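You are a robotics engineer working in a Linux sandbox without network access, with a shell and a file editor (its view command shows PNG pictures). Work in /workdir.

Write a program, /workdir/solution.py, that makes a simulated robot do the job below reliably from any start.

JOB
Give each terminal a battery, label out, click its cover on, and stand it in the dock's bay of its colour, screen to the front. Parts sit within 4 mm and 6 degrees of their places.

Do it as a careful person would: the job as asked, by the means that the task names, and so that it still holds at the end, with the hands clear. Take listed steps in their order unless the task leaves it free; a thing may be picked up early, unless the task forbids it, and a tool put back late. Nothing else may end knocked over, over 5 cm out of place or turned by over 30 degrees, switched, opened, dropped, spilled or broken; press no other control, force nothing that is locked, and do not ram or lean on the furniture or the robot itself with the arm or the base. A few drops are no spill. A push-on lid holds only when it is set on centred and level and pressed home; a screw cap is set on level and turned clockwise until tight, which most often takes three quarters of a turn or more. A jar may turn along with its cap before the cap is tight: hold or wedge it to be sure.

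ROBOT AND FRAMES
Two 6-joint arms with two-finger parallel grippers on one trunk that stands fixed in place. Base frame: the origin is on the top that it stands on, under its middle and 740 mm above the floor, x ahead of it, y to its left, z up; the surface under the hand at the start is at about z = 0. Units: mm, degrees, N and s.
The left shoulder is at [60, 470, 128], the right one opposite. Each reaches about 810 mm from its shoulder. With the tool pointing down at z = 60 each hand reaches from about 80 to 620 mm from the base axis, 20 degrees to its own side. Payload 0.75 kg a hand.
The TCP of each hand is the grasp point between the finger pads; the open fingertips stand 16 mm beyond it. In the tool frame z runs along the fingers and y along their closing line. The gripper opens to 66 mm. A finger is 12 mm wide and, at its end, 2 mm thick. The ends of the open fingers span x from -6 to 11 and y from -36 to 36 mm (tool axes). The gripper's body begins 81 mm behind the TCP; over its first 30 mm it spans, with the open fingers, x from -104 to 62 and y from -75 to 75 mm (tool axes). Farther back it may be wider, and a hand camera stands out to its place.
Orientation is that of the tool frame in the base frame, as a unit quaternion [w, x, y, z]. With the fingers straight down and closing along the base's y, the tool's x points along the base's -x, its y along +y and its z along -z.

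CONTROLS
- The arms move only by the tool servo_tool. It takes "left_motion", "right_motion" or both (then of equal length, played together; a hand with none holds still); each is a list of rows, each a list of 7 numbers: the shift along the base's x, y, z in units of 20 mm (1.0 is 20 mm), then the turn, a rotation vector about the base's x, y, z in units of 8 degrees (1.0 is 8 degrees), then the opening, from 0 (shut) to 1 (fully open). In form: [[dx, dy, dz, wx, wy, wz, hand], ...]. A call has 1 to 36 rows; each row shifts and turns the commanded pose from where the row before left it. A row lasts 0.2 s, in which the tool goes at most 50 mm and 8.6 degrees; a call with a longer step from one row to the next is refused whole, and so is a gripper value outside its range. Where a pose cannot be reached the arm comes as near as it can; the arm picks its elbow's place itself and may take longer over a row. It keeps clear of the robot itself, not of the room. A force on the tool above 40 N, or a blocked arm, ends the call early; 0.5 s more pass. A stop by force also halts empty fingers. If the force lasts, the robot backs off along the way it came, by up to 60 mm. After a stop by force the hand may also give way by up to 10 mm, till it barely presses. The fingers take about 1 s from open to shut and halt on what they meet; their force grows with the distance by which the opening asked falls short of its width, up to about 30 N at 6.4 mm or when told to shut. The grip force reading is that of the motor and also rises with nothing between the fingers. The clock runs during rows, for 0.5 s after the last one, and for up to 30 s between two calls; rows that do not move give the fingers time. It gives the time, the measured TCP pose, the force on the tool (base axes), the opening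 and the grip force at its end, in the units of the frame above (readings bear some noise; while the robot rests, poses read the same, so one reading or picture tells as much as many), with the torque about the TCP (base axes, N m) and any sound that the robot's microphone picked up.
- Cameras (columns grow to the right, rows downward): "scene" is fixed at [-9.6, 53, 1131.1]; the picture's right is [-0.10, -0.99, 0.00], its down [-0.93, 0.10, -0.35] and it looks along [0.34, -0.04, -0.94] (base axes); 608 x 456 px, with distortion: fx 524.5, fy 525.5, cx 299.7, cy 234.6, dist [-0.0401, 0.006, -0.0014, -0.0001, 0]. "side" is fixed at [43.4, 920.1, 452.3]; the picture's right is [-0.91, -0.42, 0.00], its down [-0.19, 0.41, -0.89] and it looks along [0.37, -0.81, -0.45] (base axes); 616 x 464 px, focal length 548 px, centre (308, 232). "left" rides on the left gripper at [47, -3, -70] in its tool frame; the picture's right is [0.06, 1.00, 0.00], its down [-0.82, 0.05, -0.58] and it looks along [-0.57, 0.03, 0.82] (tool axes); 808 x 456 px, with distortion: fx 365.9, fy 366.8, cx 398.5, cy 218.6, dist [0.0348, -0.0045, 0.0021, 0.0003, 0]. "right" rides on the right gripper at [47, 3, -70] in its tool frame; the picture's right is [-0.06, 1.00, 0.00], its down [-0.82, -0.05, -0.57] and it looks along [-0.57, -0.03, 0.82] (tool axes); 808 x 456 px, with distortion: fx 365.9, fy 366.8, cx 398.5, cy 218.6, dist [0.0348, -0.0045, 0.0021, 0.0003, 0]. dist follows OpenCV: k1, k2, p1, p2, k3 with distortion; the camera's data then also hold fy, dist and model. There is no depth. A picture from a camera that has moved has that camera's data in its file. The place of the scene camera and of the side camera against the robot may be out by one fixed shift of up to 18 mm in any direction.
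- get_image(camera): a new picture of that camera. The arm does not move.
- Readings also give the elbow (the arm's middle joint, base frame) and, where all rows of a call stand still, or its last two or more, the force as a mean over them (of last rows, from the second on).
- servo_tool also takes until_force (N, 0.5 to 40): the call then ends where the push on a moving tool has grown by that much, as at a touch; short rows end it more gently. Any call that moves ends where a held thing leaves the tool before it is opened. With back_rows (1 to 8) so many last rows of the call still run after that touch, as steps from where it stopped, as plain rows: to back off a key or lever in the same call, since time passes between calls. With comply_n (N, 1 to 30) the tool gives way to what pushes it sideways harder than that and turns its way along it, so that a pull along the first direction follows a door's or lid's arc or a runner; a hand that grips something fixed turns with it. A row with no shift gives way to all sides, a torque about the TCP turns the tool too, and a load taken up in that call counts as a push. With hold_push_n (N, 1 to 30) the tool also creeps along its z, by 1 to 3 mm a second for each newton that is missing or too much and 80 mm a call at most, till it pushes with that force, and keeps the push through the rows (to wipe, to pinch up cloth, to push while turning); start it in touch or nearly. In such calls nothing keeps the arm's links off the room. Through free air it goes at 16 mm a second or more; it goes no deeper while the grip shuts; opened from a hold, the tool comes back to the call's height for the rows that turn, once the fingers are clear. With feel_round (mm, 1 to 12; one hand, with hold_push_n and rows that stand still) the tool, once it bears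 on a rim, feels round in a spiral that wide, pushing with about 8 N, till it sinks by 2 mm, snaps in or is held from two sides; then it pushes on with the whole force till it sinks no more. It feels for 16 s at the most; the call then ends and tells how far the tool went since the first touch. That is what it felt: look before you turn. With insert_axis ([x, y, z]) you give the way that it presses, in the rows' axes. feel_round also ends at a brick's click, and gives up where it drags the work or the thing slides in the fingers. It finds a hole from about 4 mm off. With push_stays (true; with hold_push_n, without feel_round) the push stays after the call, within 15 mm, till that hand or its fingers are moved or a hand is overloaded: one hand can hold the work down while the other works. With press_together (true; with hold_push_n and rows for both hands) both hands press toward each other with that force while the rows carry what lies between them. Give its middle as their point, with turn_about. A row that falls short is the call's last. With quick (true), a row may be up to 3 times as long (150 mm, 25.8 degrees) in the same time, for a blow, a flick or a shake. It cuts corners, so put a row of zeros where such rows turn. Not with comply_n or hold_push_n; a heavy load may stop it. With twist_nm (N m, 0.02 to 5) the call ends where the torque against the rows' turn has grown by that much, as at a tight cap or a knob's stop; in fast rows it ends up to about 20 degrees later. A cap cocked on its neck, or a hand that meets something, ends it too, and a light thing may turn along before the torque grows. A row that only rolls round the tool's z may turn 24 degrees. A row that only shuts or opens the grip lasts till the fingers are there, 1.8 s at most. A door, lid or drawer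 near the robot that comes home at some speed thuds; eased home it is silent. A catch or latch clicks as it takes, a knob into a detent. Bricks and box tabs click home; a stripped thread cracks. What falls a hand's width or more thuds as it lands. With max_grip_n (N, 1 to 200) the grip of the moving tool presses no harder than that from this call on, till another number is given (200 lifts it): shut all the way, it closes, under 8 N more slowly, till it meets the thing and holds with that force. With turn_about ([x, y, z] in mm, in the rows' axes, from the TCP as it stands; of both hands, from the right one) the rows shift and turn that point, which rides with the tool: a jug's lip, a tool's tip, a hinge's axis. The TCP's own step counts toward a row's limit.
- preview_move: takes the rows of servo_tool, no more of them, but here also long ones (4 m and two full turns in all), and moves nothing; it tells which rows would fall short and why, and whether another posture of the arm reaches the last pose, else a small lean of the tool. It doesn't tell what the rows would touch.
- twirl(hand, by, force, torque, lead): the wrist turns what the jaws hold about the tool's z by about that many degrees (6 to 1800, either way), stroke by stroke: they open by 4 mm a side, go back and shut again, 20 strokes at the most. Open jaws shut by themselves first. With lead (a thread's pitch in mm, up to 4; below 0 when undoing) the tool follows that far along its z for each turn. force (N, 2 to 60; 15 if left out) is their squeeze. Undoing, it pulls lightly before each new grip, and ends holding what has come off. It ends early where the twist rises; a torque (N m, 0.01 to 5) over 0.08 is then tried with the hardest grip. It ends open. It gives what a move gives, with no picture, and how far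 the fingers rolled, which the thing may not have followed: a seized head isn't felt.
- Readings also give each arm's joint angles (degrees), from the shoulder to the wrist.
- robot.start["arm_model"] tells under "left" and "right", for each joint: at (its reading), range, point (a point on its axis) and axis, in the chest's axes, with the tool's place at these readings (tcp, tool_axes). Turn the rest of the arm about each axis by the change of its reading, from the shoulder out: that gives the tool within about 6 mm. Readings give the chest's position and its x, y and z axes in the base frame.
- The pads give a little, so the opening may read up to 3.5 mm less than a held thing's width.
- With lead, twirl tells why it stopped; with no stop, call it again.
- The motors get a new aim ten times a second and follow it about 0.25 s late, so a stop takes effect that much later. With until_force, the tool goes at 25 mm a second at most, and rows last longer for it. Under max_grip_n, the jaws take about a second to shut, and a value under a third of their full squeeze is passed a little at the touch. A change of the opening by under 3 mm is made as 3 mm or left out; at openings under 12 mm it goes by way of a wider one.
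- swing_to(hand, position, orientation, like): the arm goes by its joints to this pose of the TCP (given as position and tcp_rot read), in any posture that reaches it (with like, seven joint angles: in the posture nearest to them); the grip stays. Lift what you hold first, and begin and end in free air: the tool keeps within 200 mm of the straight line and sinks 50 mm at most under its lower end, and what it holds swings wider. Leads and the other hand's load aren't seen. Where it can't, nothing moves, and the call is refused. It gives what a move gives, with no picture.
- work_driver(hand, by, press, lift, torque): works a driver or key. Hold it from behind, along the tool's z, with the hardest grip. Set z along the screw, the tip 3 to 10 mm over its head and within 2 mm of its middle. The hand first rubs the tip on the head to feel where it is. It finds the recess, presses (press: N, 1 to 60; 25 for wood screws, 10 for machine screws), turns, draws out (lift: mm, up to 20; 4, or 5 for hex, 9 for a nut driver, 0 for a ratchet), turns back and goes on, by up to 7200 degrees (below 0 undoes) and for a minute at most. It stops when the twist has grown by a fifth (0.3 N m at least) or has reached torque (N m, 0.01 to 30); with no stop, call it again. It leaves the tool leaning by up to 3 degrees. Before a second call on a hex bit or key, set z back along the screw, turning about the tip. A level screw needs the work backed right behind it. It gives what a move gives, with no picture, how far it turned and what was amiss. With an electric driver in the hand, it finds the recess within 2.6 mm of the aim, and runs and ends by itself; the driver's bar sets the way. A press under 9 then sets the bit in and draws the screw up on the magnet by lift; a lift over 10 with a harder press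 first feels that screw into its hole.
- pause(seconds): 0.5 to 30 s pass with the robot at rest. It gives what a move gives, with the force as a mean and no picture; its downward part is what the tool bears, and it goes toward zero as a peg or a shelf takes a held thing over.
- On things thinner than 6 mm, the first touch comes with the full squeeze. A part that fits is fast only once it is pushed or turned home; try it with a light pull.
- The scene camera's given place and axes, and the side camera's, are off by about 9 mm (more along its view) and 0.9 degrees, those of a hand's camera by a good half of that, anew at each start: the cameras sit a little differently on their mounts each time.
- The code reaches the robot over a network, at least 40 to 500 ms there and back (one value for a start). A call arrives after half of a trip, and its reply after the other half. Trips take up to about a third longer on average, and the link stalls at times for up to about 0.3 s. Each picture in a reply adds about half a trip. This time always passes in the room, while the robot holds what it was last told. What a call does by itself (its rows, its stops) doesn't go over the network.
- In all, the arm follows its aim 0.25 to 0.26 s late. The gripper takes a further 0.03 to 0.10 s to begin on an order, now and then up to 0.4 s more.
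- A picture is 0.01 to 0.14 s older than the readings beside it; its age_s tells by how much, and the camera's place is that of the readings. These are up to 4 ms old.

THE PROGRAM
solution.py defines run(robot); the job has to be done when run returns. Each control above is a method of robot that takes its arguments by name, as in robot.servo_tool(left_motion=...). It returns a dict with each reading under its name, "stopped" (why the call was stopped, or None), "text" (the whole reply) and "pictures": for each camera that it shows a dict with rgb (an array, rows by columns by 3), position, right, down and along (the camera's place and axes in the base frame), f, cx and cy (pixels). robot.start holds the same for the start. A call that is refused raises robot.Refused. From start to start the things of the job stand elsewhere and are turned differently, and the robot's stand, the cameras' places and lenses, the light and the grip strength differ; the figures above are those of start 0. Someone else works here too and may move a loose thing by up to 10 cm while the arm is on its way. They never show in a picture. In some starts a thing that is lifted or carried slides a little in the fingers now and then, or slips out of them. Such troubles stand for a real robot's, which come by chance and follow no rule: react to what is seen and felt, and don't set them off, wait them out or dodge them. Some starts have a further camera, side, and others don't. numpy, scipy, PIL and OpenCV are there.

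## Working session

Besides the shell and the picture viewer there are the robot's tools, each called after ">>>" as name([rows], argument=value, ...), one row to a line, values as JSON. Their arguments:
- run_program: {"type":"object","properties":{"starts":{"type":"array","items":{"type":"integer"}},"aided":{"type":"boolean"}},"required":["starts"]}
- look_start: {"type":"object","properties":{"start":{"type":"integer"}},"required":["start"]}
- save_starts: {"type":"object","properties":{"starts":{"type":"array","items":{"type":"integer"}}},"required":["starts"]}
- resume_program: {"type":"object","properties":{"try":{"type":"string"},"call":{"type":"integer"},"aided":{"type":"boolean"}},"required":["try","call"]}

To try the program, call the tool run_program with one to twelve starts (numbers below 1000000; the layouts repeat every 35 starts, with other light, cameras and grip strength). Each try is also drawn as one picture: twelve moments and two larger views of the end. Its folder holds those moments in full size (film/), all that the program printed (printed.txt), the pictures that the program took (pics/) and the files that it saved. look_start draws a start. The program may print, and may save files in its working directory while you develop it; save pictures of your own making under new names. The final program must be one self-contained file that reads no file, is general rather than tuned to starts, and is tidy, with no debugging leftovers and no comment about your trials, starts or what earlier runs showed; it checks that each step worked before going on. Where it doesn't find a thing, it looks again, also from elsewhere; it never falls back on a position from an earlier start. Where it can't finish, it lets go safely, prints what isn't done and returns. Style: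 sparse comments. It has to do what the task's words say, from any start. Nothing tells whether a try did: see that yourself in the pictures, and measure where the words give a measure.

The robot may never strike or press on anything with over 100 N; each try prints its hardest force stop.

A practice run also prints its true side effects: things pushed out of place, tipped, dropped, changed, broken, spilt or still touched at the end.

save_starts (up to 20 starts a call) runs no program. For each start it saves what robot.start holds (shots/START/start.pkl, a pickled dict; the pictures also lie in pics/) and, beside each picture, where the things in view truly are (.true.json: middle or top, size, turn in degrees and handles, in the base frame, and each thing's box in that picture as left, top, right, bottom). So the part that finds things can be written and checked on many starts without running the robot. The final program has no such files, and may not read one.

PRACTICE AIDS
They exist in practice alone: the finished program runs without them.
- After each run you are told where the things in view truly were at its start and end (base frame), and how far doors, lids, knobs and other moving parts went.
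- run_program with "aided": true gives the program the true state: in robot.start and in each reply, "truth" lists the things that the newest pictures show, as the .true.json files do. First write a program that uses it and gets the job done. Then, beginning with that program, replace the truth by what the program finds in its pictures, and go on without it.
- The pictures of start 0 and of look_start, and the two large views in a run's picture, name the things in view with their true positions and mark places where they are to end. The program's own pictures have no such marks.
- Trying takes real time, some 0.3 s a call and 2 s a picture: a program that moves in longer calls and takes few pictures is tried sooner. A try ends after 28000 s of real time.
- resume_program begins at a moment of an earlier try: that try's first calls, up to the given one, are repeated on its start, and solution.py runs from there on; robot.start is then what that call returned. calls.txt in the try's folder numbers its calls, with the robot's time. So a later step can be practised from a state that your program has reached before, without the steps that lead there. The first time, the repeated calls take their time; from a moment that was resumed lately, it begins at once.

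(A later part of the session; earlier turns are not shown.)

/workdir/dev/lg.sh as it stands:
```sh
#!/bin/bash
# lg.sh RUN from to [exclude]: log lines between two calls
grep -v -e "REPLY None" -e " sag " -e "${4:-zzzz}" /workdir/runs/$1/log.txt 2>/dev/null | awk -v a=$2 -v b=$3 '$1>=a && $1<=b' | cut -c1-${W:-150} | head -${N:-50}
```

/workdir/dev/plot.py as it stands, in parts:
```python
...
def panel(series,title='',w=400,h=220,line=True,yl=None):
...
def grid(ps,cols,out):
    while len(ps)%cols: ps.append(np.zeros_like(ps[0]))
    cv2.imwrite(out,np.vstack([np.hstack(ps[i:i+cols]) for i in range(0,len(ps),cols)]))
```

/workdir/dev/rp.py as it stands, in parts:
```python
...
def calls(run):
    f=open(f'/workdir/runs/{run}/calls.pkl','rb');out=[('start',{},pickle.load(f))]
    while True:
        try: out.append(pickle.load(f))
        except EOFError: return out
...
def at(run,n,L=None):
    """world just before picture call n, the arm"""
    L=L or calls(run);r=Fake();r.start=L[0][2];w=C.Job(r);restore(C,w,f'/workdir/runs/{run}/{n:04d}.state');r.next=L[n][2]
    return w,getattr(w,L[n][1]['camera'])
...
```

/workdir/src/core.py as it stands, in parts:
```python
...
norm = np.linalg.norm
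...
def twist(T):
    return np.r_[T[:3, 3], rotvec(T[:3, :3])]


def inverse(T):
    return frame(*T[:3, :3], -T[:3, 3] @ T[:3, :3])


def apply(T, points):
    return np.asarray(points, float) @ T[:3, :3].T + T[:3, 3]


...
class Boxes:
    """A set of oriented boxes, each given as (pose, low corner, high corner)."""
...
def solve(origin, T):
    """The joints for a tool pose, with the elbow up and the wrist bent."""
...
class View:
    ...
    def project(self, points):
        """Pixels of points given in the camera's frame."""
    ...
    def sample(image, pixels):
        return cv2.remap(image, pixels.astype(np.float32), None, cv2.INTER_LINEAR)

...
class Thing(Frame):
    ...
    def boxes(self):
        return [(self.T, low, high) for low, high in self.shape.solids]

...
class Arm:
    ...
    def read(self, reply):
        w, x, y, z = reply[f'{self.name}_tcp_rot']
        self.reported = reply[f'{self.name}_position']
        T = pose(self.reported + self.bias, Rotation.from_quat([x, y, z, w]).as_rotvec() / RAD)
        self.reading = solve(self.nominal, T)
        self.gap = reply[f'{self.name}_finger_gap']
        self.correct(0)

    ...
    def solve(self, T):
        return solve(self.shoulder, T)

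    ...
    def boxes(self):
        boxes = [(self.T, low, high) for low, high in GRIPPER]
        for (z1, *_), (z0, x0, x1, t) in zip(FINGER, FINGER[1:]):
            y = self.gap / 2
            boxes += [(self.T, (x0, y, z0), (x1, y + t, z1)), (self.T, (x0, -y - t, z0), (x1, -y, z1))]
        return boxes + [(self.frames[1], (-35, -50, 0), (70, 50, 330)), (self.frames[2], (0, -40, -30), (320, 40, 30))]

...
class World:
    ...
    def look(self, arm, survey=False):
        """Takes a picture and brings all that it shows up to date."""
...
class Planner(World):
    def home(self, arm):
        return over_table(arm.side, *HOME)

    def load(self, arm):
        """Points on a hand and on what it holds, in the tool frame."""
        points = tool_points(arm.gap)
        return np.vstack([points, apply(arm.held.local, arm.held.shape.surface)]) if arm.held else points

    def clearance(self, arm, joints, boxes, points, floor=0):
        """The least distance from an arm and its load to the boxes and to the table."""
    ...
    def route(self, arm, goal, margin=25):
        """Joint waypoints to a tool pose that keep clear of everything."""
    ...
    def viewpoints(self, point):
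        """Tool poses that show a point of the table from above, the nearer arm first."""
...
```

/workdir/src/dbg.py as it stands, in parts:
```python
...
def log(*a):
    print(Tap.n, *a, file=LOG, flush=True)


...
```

```bash
cd /workdir; for s in 98 16 22 36 2; do echo "== $s"; grep -e SLIP -e found -e SETBACK -e REPLY -e drag runs/027_start$s/log.txt | grep -v "REPLY None {'heard" | awk '{k=$2 $3 $4 $5; if(k!=p) print; p=k}' | cut -c1-135 | head -22; done; cat tmp/mont.py
```

```text
== 98
57 SLIP battery 0 [244.3 -43.4  52.2   0.3   0.1 -34.3]
59 SETBACK slip
66 found battery [245.1 -44.1   0.4  -0.2   0.  -34.6] 0 False
110 SETBACK the cover is not where it was
193 SLIP cover 0 [149.5 -77.9  71.7  -3.7  -2.  -72.2]
195 SETBACK slip
204 found cover [ 154.6 -159.6   12.2   15.8  -21.   131.1] 0 True
285 SLIP green terminal 2 [296.1   9.8 178.2  53.6  81.5  90.2]
287 SETBACK slip
295 found green terminal [ 369.2   63.8   34.  -103.9 -145.8    1.2] 180 False
305 SLIP green terminal 2 [ 350.9   50.8   79.4  -72.2 -164.7   -0.6]
307 SETBACK slip
314 found green terminal [ 352.8   51.8   32.9  -72.7 -163.     1.9] 180 False
544 SETBACK the cover does not go on the blue terminal
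== 16
43 SLIP battery 0 [280.  -31.3  43.5   0.7   0.8 108.6]
45 SETBACK slip
52 found battery [280.8 -31.3   0.   -0.4  -0.2 108.4] 0 False
148 SLIP green terminal 2 [ 429.2 -104.5  137.5   69.8   68.6   68.9]
150 SETBACK slip
157 found green terminal [ 430.1 -107.9   92.    69.4   68.7   69.4] 270 True
333 SLIP cover 0 [239.2 -40.1  61.8  -1.8  -0.9  91.8]
335 SETBACK slip
345 found cover [229.1 -78.9  -0.3   0.8   1.3  73.5] 0 False
392 SETBACK the cover does not go on the blue terminal
496 SLIP cover 0 [217.8  -9.9  28.5  -0.1  -0.2  90.3]
498 SETBACK slip
553 SETBACK the cover does not go on the blue terminal
930 SETBACK no place for the yellow terminal
== 22
74 SLIP battery 0 [230.9   1.3  23.9  -0.4   0.    0.1]
76 SETBACK slip
84 found battery [230.9   2.    9.   -0.1  -0.1   0.1] 0 True
145 SLIP green terminal 2 [ 334.9 -107.5  127.4   68.9   69.5   69.4]
147 SETBACK slip
154 found green terminal [ 335.2 -107.4   92.1   68.7   69.5   69.8] 0 True
157 SETBACK the red terminal is not where it was
167 found red terminal [ 68.3 220.1  -0.6   0.1  -0.7  89.4] 0 False
198 SLIP battery 0 [192.8 -89.   96.7   0.2   0.2   0.4]
200 SETBACK slip
310 SLIP red terminal 2 [115.2 -74.5 119.7  24.5  19.5  40.6]
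312 SETBACK slip
365 SETBACK the red terminal or its bay is not to be seen
958 SETBACK no battery is to be seen
== 36
254 SLIP red terminal 2 [179.1 -11.4  64.7  18.1  14.5  84.6]
256 SETBACK slip
263 found red terminal [180.8  -3.6   1.1   0.4   0.3  89.6] 0 False
273 SLIP red terminal 2 [164.1 -57.3 108.7  49.2  23.9  55.5]
275 SETBACK slip
282 found red terminal [ 183.6   30.1   34.5   29.  -177.3    1.6] 180 False
405 SLIP blue terminal 2 [121.9 -35.6 131.6  38.6  72.5  98.7]
407 SETBACK slip
415 found blue terminal [112.3 -71.4   1.4   0.8  -0.  135.3] 0 False
430 SLIP blue terminal 2 [157.8 -13.3 147.3  38.7  81.7 112. ]
432 SETBACK slip
469 SETBACK no free way for the left arm
== 2
33 REPLY stopped in row 4 (left hand): the held thing left the tool; the commanded pose is now the measured one {}
33 SETBACK the left arm was stopped
40 found green terminal [312.1 172.4   0.2   0.7  -0.  116.4] 0 False
127 SLIP green terminal 2 [139.1 -42.  128.4  33.2  58.1  84.2]
129 SETBACK slip
137 found green terminal [119.2 -48.8   1.1   0.3   0.2  93.6] 0 False
154 SLIP green terminal 2 [223.8  66.8 119.5  28.4  42.9 122.2]
156 SETBACK slip
163 found green terminal [202.6  52.    0.6   0.3  -0.4 138.8] 0 False
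190 SLIP green terminal 2 [427.2  -5.3 138.2  69.3  68.8  68.8]
192 SETBACK slip
200 found green terminal [431.6  -6.8  91.3  69.3  69.3  69.3] 180 True
277 SETBACK the red terminal is not where it was
289 found red terminal [309.5  -8.9  -1.   -0.2  -0.9  29.7] 0 False
308 SLIP cover 0 [318.6 -79.2  77.5  -1.5  -0.6  40.8]
310 SETBACK slip
317 found cover [322.2 -87.6  14.2  12.3 -10.7  60.9] 0 True
321 SETBACK the cover is not where it was
331 found cover [324.8 -88.9   9.2  16.1 -26.4  61.7] 0 True
334 SETBACK the cover has moved
364 REPLY stopped in row 1 (right hand): the force on the tool passed its limit at 43 N (the readings are from after the stop); the com
364 SETBACK the right arm was stopped
import sys,cv2,numpy as np
def mont(files,out,cols,scale=1):
    ims=[cv2.imread(f) for f in files]
    h,w=max(i.shape[0] for i in ims),max(i.shape[1] for i in ims)
    rows=(len(ims)+cols-1)//cols
    M=np.zeros((rows*h,cols*w,3),np.uint8)
    for k,i in enumerate(ims):
        M[k//cols*h:k//cols*h+i.shape[0],k%cols*w:k%cols*w+i.shape[1]]=i
        cv2.putText(M,files[k][-28:],(k%cols*w+5,k//cols*h+15),0,0.5,(0,255,255),1)
    if scale!=1: M=cv2.resize(M,None,fx=scale,fy=scale,interpolation=cv2.INTER_AREA if scale<1 else cv2.INTER_CUBIC)
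    cv2.imwrite(out,M)
if __name__=='__main__':
    mont(sys.argv[4:],sys.argv[1],int(sys.argv[2]),float(sys.argv[3]))
```

```bash
cd /workdir; cat tmp/raw.py; W=120 N=14 dev/lg.sh 027_start98 103 116; W=120 N=24 dev/lg.sh 027_start98 204 232; W=120 N=30 dev/lg.sh 027_start98 505 546 look
```

```text
from rp import *
out,cols,sc=sys.argv[1],int(sys.argv[2]),float(sys.argv[3]);ims=[];cache={}
for a in sys.argv[4:]:
    if 'start' in a: run=a;L=calls(run);continue
    im=list(L[int(a)][2]['pictures'].values())[0]['rgb'][...,::-1].copy();im=cv2.resize(im,None,fx=sc,fy=sc);cv2.putText(im,a,(4,16),0,.6,(0,255,255));ims.append(im)
while len(ims)%cols: ims.append(ims[0]*0)
cv2.imwrite(out,np.vstack([np.hstack(ims[i:i+cols]) for i in range(0,len(ims),cols)]))
103 look r +.......+... 0.1s
103   align [ 1.6 -1.5  0.5] 0.4
105 look r +.......+... 0.1s
105   align [ 1.4  1.2 -1.7] 0.3
107 look r +.......+... 0.1s
107   align [0.2 0.1 1.2] 0.1
108 clasp cover 45.3
110 look r +.......x... 0.1s
110 SETBACK the cover is not where it was
113 put cover [390. -10.   0.   0.   0.  90.]
115 look r +.......x... 0.1s
204 look l +..+.++.+..+ 0.5s
204 found cover [ 154.6 -159.6   12.2   15.8  -21.   131.1] 0 True
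204 pick cover right [ 154.6 -159.6   12.2   15.8  -21.   131.1] [ -0.   -3.   20.  127.3 127.3   0. ]
207 look r .+.+.+.++.+. 0.1s
209 look r .+.+.+.++.+. 0.1s
209   align [2.8 1.2 0.5] 0.5
211 look r .+.+.+.++.+. 0.1s
211   align [0.3 0.2 0.4] 0.3
213 look r .+.+.+.++.+. 0.1s
213   align [ 0.4  0.6 -0.5] 0.5
214 clasp cover 44.9
216 look r .+.+....+.+. 0.1s
216 held [-1.4 -0.2  0.2 -0.   0.3  0. ]
216 put cover [ 170. -190.    0.    0.    0.   90.]
218 look r .....++.+.+. 0.1s
220 look r .....++.+.+. 0.1s
224 look r ...+.++.+++. 0.1s
224 pick cover right [ 336.6 -144.7   -0.1    0.1    0.1  153.6] [ -0.   -3.   20.  127.3 127.3   0. ]
226 look r +.........+. 0.1s
228 look r +.........+. 0.1s
228   align [ 0.4 -0.8 -2.1] 1.1
230 look r ..........+. 0.1s
230   align [-0.2 -0.2 -0.9] 0.5
231 clasp cover 45.3
508   align [ 0.2 -0.   1.4] 0.6
510   align [-0.3  0.6 -0.4] 0.6
511 clasp cover 44.9
513 held [ 1.1  0.   0.3  0.  -0.  -0.1]
518   align [-0.3 -0.3 -0.1] 0.3
520   lowered [ 1.9 -0.5  6.3 -0.2 -0.2 -0.1] [2.2, 5.0, 12.9]
523   align [-0.4 -1.7 -1.1] 0.4
525   align [ 0.  -0.3 -0.9] 0.4
527   lowered [ 0.4 -1.   6.2 -0.3 -0.4 -0. ] [-0.8, -4.3, 8.0]
530   align [-0.6 -0.6 -1.6] 0.3
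532   align [ 0.2 -1.4 -1.4] 0.4
534   align [ 0.3 -0.9 -0.9] 0.3
536   lowered [ 1.3 -0.3  5.7 -0.1 -0.5 -0.1] [1.7, 6.6, 11.8]
539   align [-0.4  0.  -2.7] 0.1
541   align [-0.3  0.4  0.1] 0.1
543   lowered [ 0.9 -0.8  5.9 -0.1 -0.5 -0.1] [1.1, 6.1, 13.1]
544 SETBACK the cover does not go on the blue terminal
```

```bash
cd /workdir; ./py tmp/raw.py tmp/m.png 3 0.66 027_start98 110 204 207 216 520 027_start16 345 027_start22 319 321 027_start36 439 442 445 448 2>&1 | tail -3; W=100 N=12 dev/lg.sh 027_start22 312 335;  W=100 N=24 dev/lg.sh 027_start36 432 472
```

```text
    im=list(L[int(a)][2]['pictures'].values())[0]['rgb'][...,::-1].copy();im=cv2.resize(im,None,fx=sc,fy=sc);cv2.putText(im,a,(4,16),0,.6,(0,255,255));ims.append(im)
       ~~~~~~~~~~~~~~~~~~~~~~~~~~~~~~~~~~~~~~~^^^
IndexError: list index out of range
312 SETBACK slip
317 look r +_.+._... 2.2s
319 look r +_.+._.++ 1.6s
322 look l +_..._... 1.7s
325 look r +_..._... 1.2s
327 look r +_.+._.++ 1.1s
330 look l +_..._.++ 1.3s
333 look l +_.++_... 1.2s
432 SETBACK slip
438 look r +..._.. 1.0s
440 look r +..._.. 1.1s
443 look l +..._.. 1.1s
446 look l +++++.. 1.1s
449 look r ++.+..+ 0.4s
452 look l +.+.+.. 0.5s
454 look r +....+. 0.4s
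456 look l +...+.. 0.2s
458 look r +...+.. 0.4s
460 look l +...+.. 0.4s
462 look r ....+.. 0.4s
464 look l +++.+.. 0.2s
466 look r +....+. 0.4s
469 look l ....+.. 0.5s
469 SETBACK no free way for the left arm
```

```bash
cd /workdir; ./py tmp/raw.py tmp/m.png 3 0.66 027_start98 110 204 207 216 520 027_start16 345 027_start22 317 319 327 027_start36 438 446 464 2>&1 | tail -3
```

```text
(no output)
```

View /workdir/tmp/m.png

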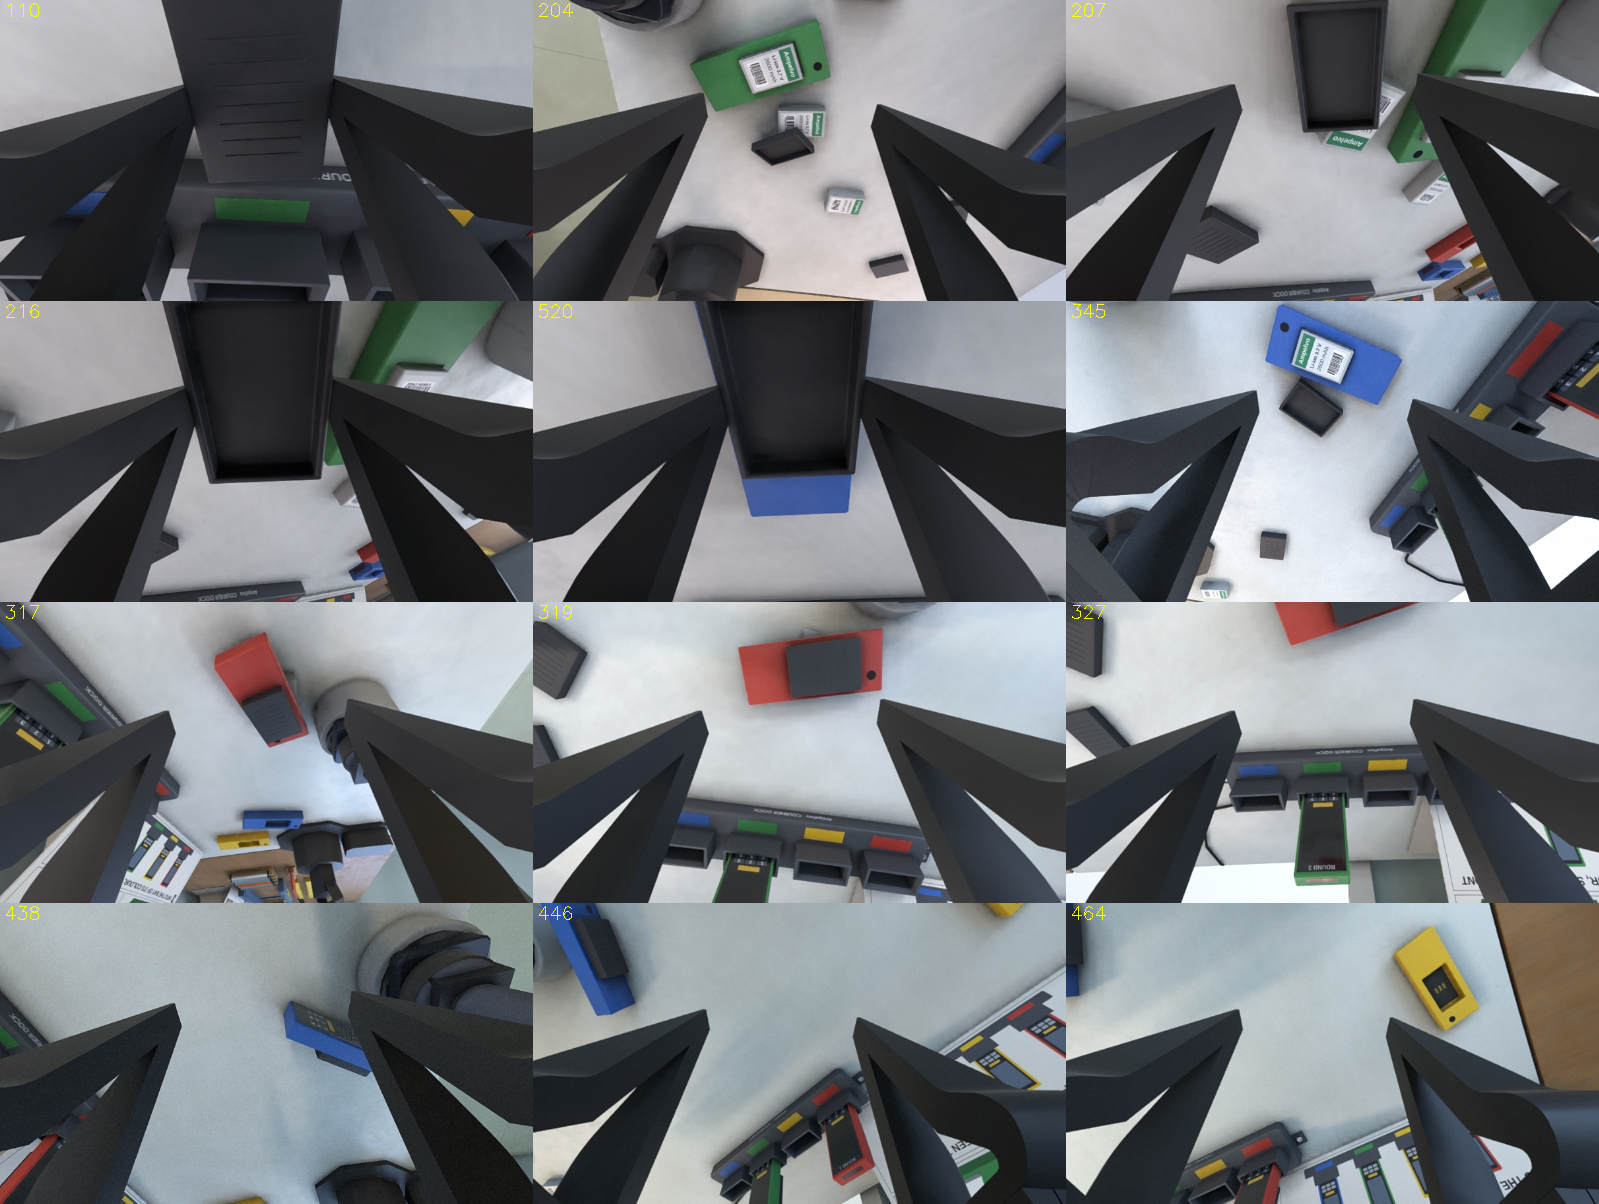

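```bash
cd /workdir; W=130 N=40 dev/lg.sh 027_start2 317 372; ./py tmp/raw.py tmp/m.png 3 0.66 027_start22 $(grep " look " runs/027_start22/log.txt | awk '$1>200 && $1<212{print $1}' | head -3) 027_start2 317 321 334 $(grep " look " runs/027_start2/log.txt | awk '$1>352 && $1<372{print $1}' | tail -6)
```

```text
317 look r ++.+...+++ 0.5s
317 found cover [322.2 -87.6  14.2  12.3 -10.7  60.9] 0 True
317 pick cover right [322.2 -87.6  14.2  12.3 -10.7  60.9] [ -0.   -3.   20.  127.3 127.3   0. ]
319 look r ++.....+.. 0.1s
321 look r ++.....x.. 0.2s
321 SETBACK the cover is not where it was
326 look r ++.+...+.. 0.6s
328 look r ++.+...x++ 0.6s
331 look l ++.+.+.+++ 0.8s
331 found cover [324.8 -88.9   9.2  16.1 -26.4  61.7] 0 True
331 pick cover right [324.8 -88.9   9.2  16.1 -26.4  61.7] [ -0.   -3.   20.  127.3 127.3   0. ]
334 look r ++.....+.. 0.1s
334 SETBACK the cover has moved
337 pick cover right [324.3 -87.7  11.1  16.8 -26.5  61.5] [ -0.   -3.   20.  127.3 127.3   0. ]
339 look r ++.+...+.. 0.1s
341 look r ++.....+.. 0.1s
341   align [-1.6  3.4  0.3] 0.2
343 look r ++.....+.. 0.1s
343   align [-1.4 -1.  -1.8] 0.5
345 look r ++.....+.. 0.1s
345   align [-1.2  1.6 -2.6] 0.4
347 look r ++.....+.. 0.1s
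347   align [-1.3  0.9 -2.6] 0.4
349 look r ++.....+.. 0.1s
349   align [-1.8  0.7 -2.4] 0.5
351 look r ++.....+.. 0.1s
351   align [-1.6  0.4 -2.6] 0.4
353 look r ++.....+.. 0.1s
353   align [-2.2  0.5 -2.4] 0.8
355 look r ++.....+.. 0.1s
355   align [-1.7  0.4 -2.4] 0.3
357 look r ++.....+.. 0.1s
357   align [-1.8  0.2 -2.5] 0.3
359 look r ++.....+.. 0.1s
359   align [-1.9 -0.1 -2.4] 0.3
361 look r ++.....+.. 0.1s
361   align [-1.8  0.  -2.4] 0.4
363 look r ++.....+.. 0.1s
363   align [-1.9  0.3 -2.5] 0.4
364 REPLY stopped in row 1 (right hand): the force on the tool passed its limit at 43 N (the readings are from after the stop); th
```

View /workdir/tmp/m.png

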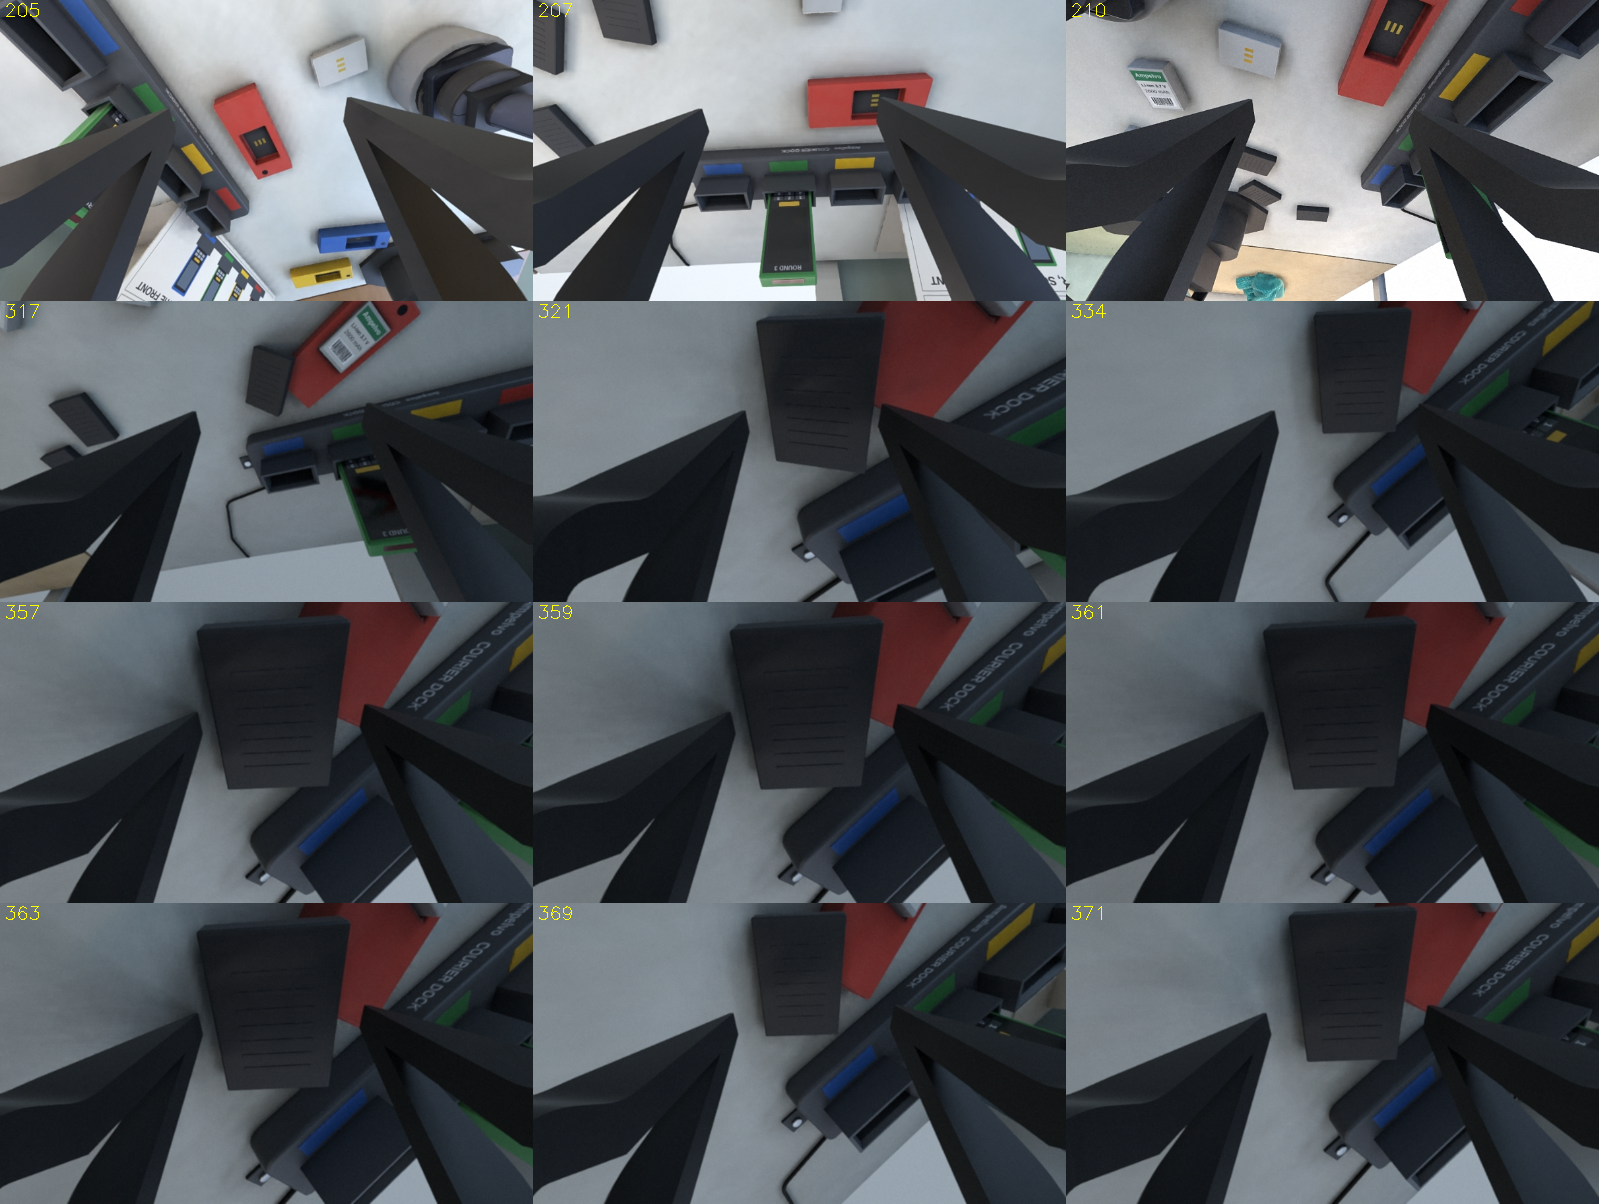

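```bash
cd /workdir; cat > tmp/prof.py <<'E'
from rp import *
import re
from multiprocessing import Pool
def one(run):
    L=calls(run);lg=open(f'/workdir/runs/{run}/log.txt').read().split('\n');out=[]
    for i,l in enumerate(lg):
        if ' pick cover' in l:
            ns=[int(x.split()[0]) for x in lg[i:i+14] if ' look ' in x][:2]
            for j,n in enumerate(ns):
                w,arm=at(run,n,L);v=w.look(arm)
                ts=[t for t in w.things if t.kind=='cover' and t.known]
                if not ts: continue
                t=min(ts,key=lambda t:np.linalg.norm((t.T-arm.T)[:3,3]))
                if not t.seen: continue
                xs=np.arange(-22,22.1,.5);P=np.array([[(x,y,11.6) for y in np.arange(-20,21,2.)] for x in xs])
                px=v.project(C.apply(C.inverse(arm.camera)@t.T,P));ok=v.sample(v.clear,px)>.99
                val=v.sample(v.rgb,px).mean(2);out.append((run,n,j,(val*ok).sum(1)/np.maximum(ok.sum(1),1),ok.sum(1).min()))
    return out
if __name__=='__main__':
    R=sum(Pool(2).map(one,sys.argv[1:]),[]);pickle.dump(R,open('/workdir/tmp/prof.pkl','wb'));print(len(R))
E
./py tmp/prof.py $(ls runs | grep -e ^027 -e ^026 -e 025_start16); cat dev/plot.py | head -30
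```

```text
280
import numpy as np,cv2
COL=[(200,0,0),(0,0,220),(0,150,0),(150,0,150),(0,150,200),(0,0,0),(150,150,0)]
def panel(series,title='',w=400,h=220,line=True,yl=None):
    im=np.full((h,w,3),255,np.uint8)
    X=np.concatenate([np.asarray(s[0],float) for s in series]);Y=np.concatenate([np.asarray(s[1],float) for s in series])
    x0,x1,y0,y1=np.nanmin(X),np.nanmax(X)+1e-9,np.nanmin(Y),np.nanmax(Y)+1e-9
    if yl: y0,y1=yl
    f=lambda x,y:(int(40+(x-x0)/(x1-x0)*(w-50)),int(h-18-(y-y0)/(y1-y0)*(h-36)))
    if y0<0<y1: cv2.line(im,f(x0,0),f(x1,0),(190,190,190))
    for k,(x,y) in enumerate(series):
        P=[f(a,b) for a,b in zip(x,y) if np.isfinite(b)]
        for i,p in enumerate(P):
            cv2.circle(im,p,2 if not line else 1,COL[k%7],-1)
            if line and i: cv2.line(im,P[i-1],p,COL[k%7])
    for t,p in((f'{y1:.2f}',(0,22)),(f'{y0:.2f}',(0,h-18)),(f'{x0:.1f}',(35,h-3)),(f'{x1:.1f}',(w-45,h-3)),(title,(80,12))): cv2.putText(im,t,p,0,0.38,(0,0,0))
    return im
def grid(ps,cols,out):
    while len(ps)%cols: ps.append(np.zeros_like(ps[0]))
    cv2.imwrite(out,np.vstack([np.hstack(ps[i:i+cols]) for i in range(0,len(ps),cols)]))
```

```bash
cd /workdir; ./py - <<'E'
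import pickle,numpy as np,sys
sys.path.insert(0,'/workdir/dev')
from plot import *
R=pickle.load(open('/workdir/tmp/prof.pkl','rb'));xs=np.arange(-22,22.1,.5)
fl=lambda r:(r[0].endswith('start16') and r[0][:3]!='026' and r[1]>330) or (r[0]=='027_start98' and (200<r[1]<215 or r[1]>490))
R=[r for r in R if r[4]>3]
ps=[]
for j in (0,1):
    for f in (1,0):
        S=[(xs,r[3]) for r in R if r[2]==j and fl(r)==f];ps.append(panel(S[::1 if f else 4],f'view {j} flipped {f} n={len(S)}',700,380))
grid(ps,2,'/workdir/tmp/m.png')
E
./py tmp/raw.py tmp/m1.png 2 1 027_start22 205 210
```

```text
(no output)
```

View /workdir/tmp/m.png

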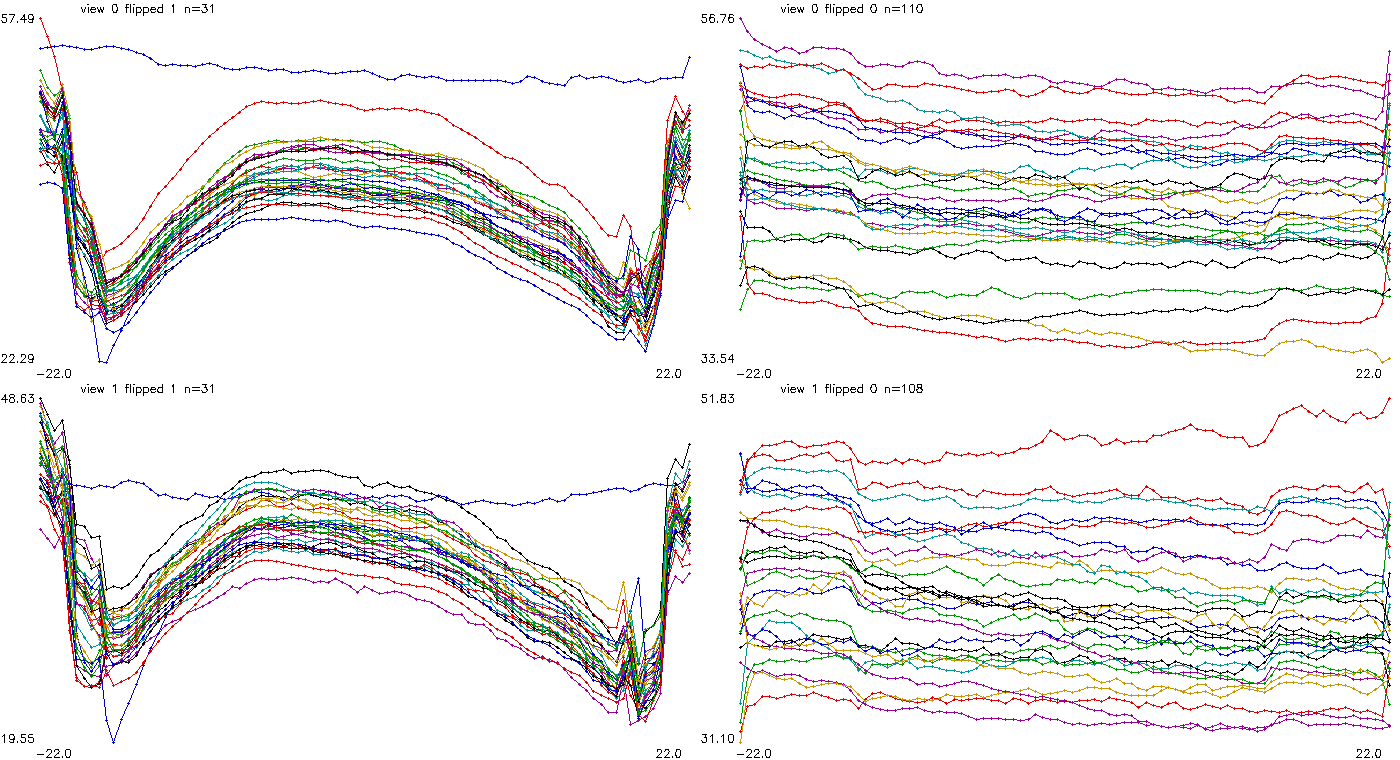

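```bash
cd /workdir; ./py - <<'E'
from rp import *
import core
core.log=lambda*a:None
run='027_start36';L=calls(run);w,arm=at(run,469,L);w.look(arm,True);t=w.terminals[3];print(C.twist(t.T),t.roll,t.astray,t.known)
for a in w.arms: print(a.name,a.joints,a.T[:3,3])
for a,T in w.viewpoints(t.T[:3,3]*[1,1,0]):
    q=a.solve(T)
    try: w.route(a,T);r='ok'
    except C.Setback as s: r=s
    print(a.name,T[:3,3],q,r)
a=w.left;B=C.Boxes(w.boxes(a));print('now',w.clearance(a,a.joints,B,w.load(a)))
try: print(w.route(a,w.home(a)))
except C.Setback as s: print(s)
E
tail -32 runs/027_start36/log.txt | cut -c1-120 | grep -e File -e "^[0-9]" | head -24; dev/lg.sh 027_start36 468 490
```

```text
[ 83.8  48.9  27.6 -38.9  83.   40. ] 90 True True
left [-86.1 -18.2 116.9  -0.8  66.2   1.4] [ 79.6 159.6 194.4]
right [ 20.5 -20.3 106.    0.1  93.8   0.6] [ 301.2 -380.2  252.5]
left [ 81.  153.9 191.9] [-86.3 -16.9 116.3  -0.2  65.7   0.7] ok
left [-117.8  113.1  210.1] [-129.9   13.7   80.8   27.6   97.3 -112.3] no free way for the left arm
right [  79.  -162.7  210.1] [ 87.1 -28.5 125.6   0.5  53.   -1. ] ok
now 51.99496727694675
[array([-20.2, -18.8, 105.4,   0. ,  93.3,  -0.2])]
  File "solution.py", line 1603, in work
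  File "solution.py", line 1586, in attempt
  File "solution.py", line 1574, in recover
  File "solution.py", line 1494, in find_lost
  File "solution.py", line 1473, in look_round
  File "solution.py", line 1451, in view_from
  File "solution.py", line 1741, in travel
  File "solution.py", line 1205, in travel
  File "solution.py", line 1090, in route
  File "solution.py", line 1694, in _count
469 look l ....+.. 0.5s
469 SETBACK no free way for the left arm
474 look l ....+.. 0.2s
474 SETBACK no free way for the left arm
479 look l ....+.. 0.4s
479 SETBACK no free way for the left arm
484 look l ....+.. 0.4s
484 SETBACK no free way for the left arm
489 look l ....+.. 0.4s
489 SETBACK no free way for the left arm
```

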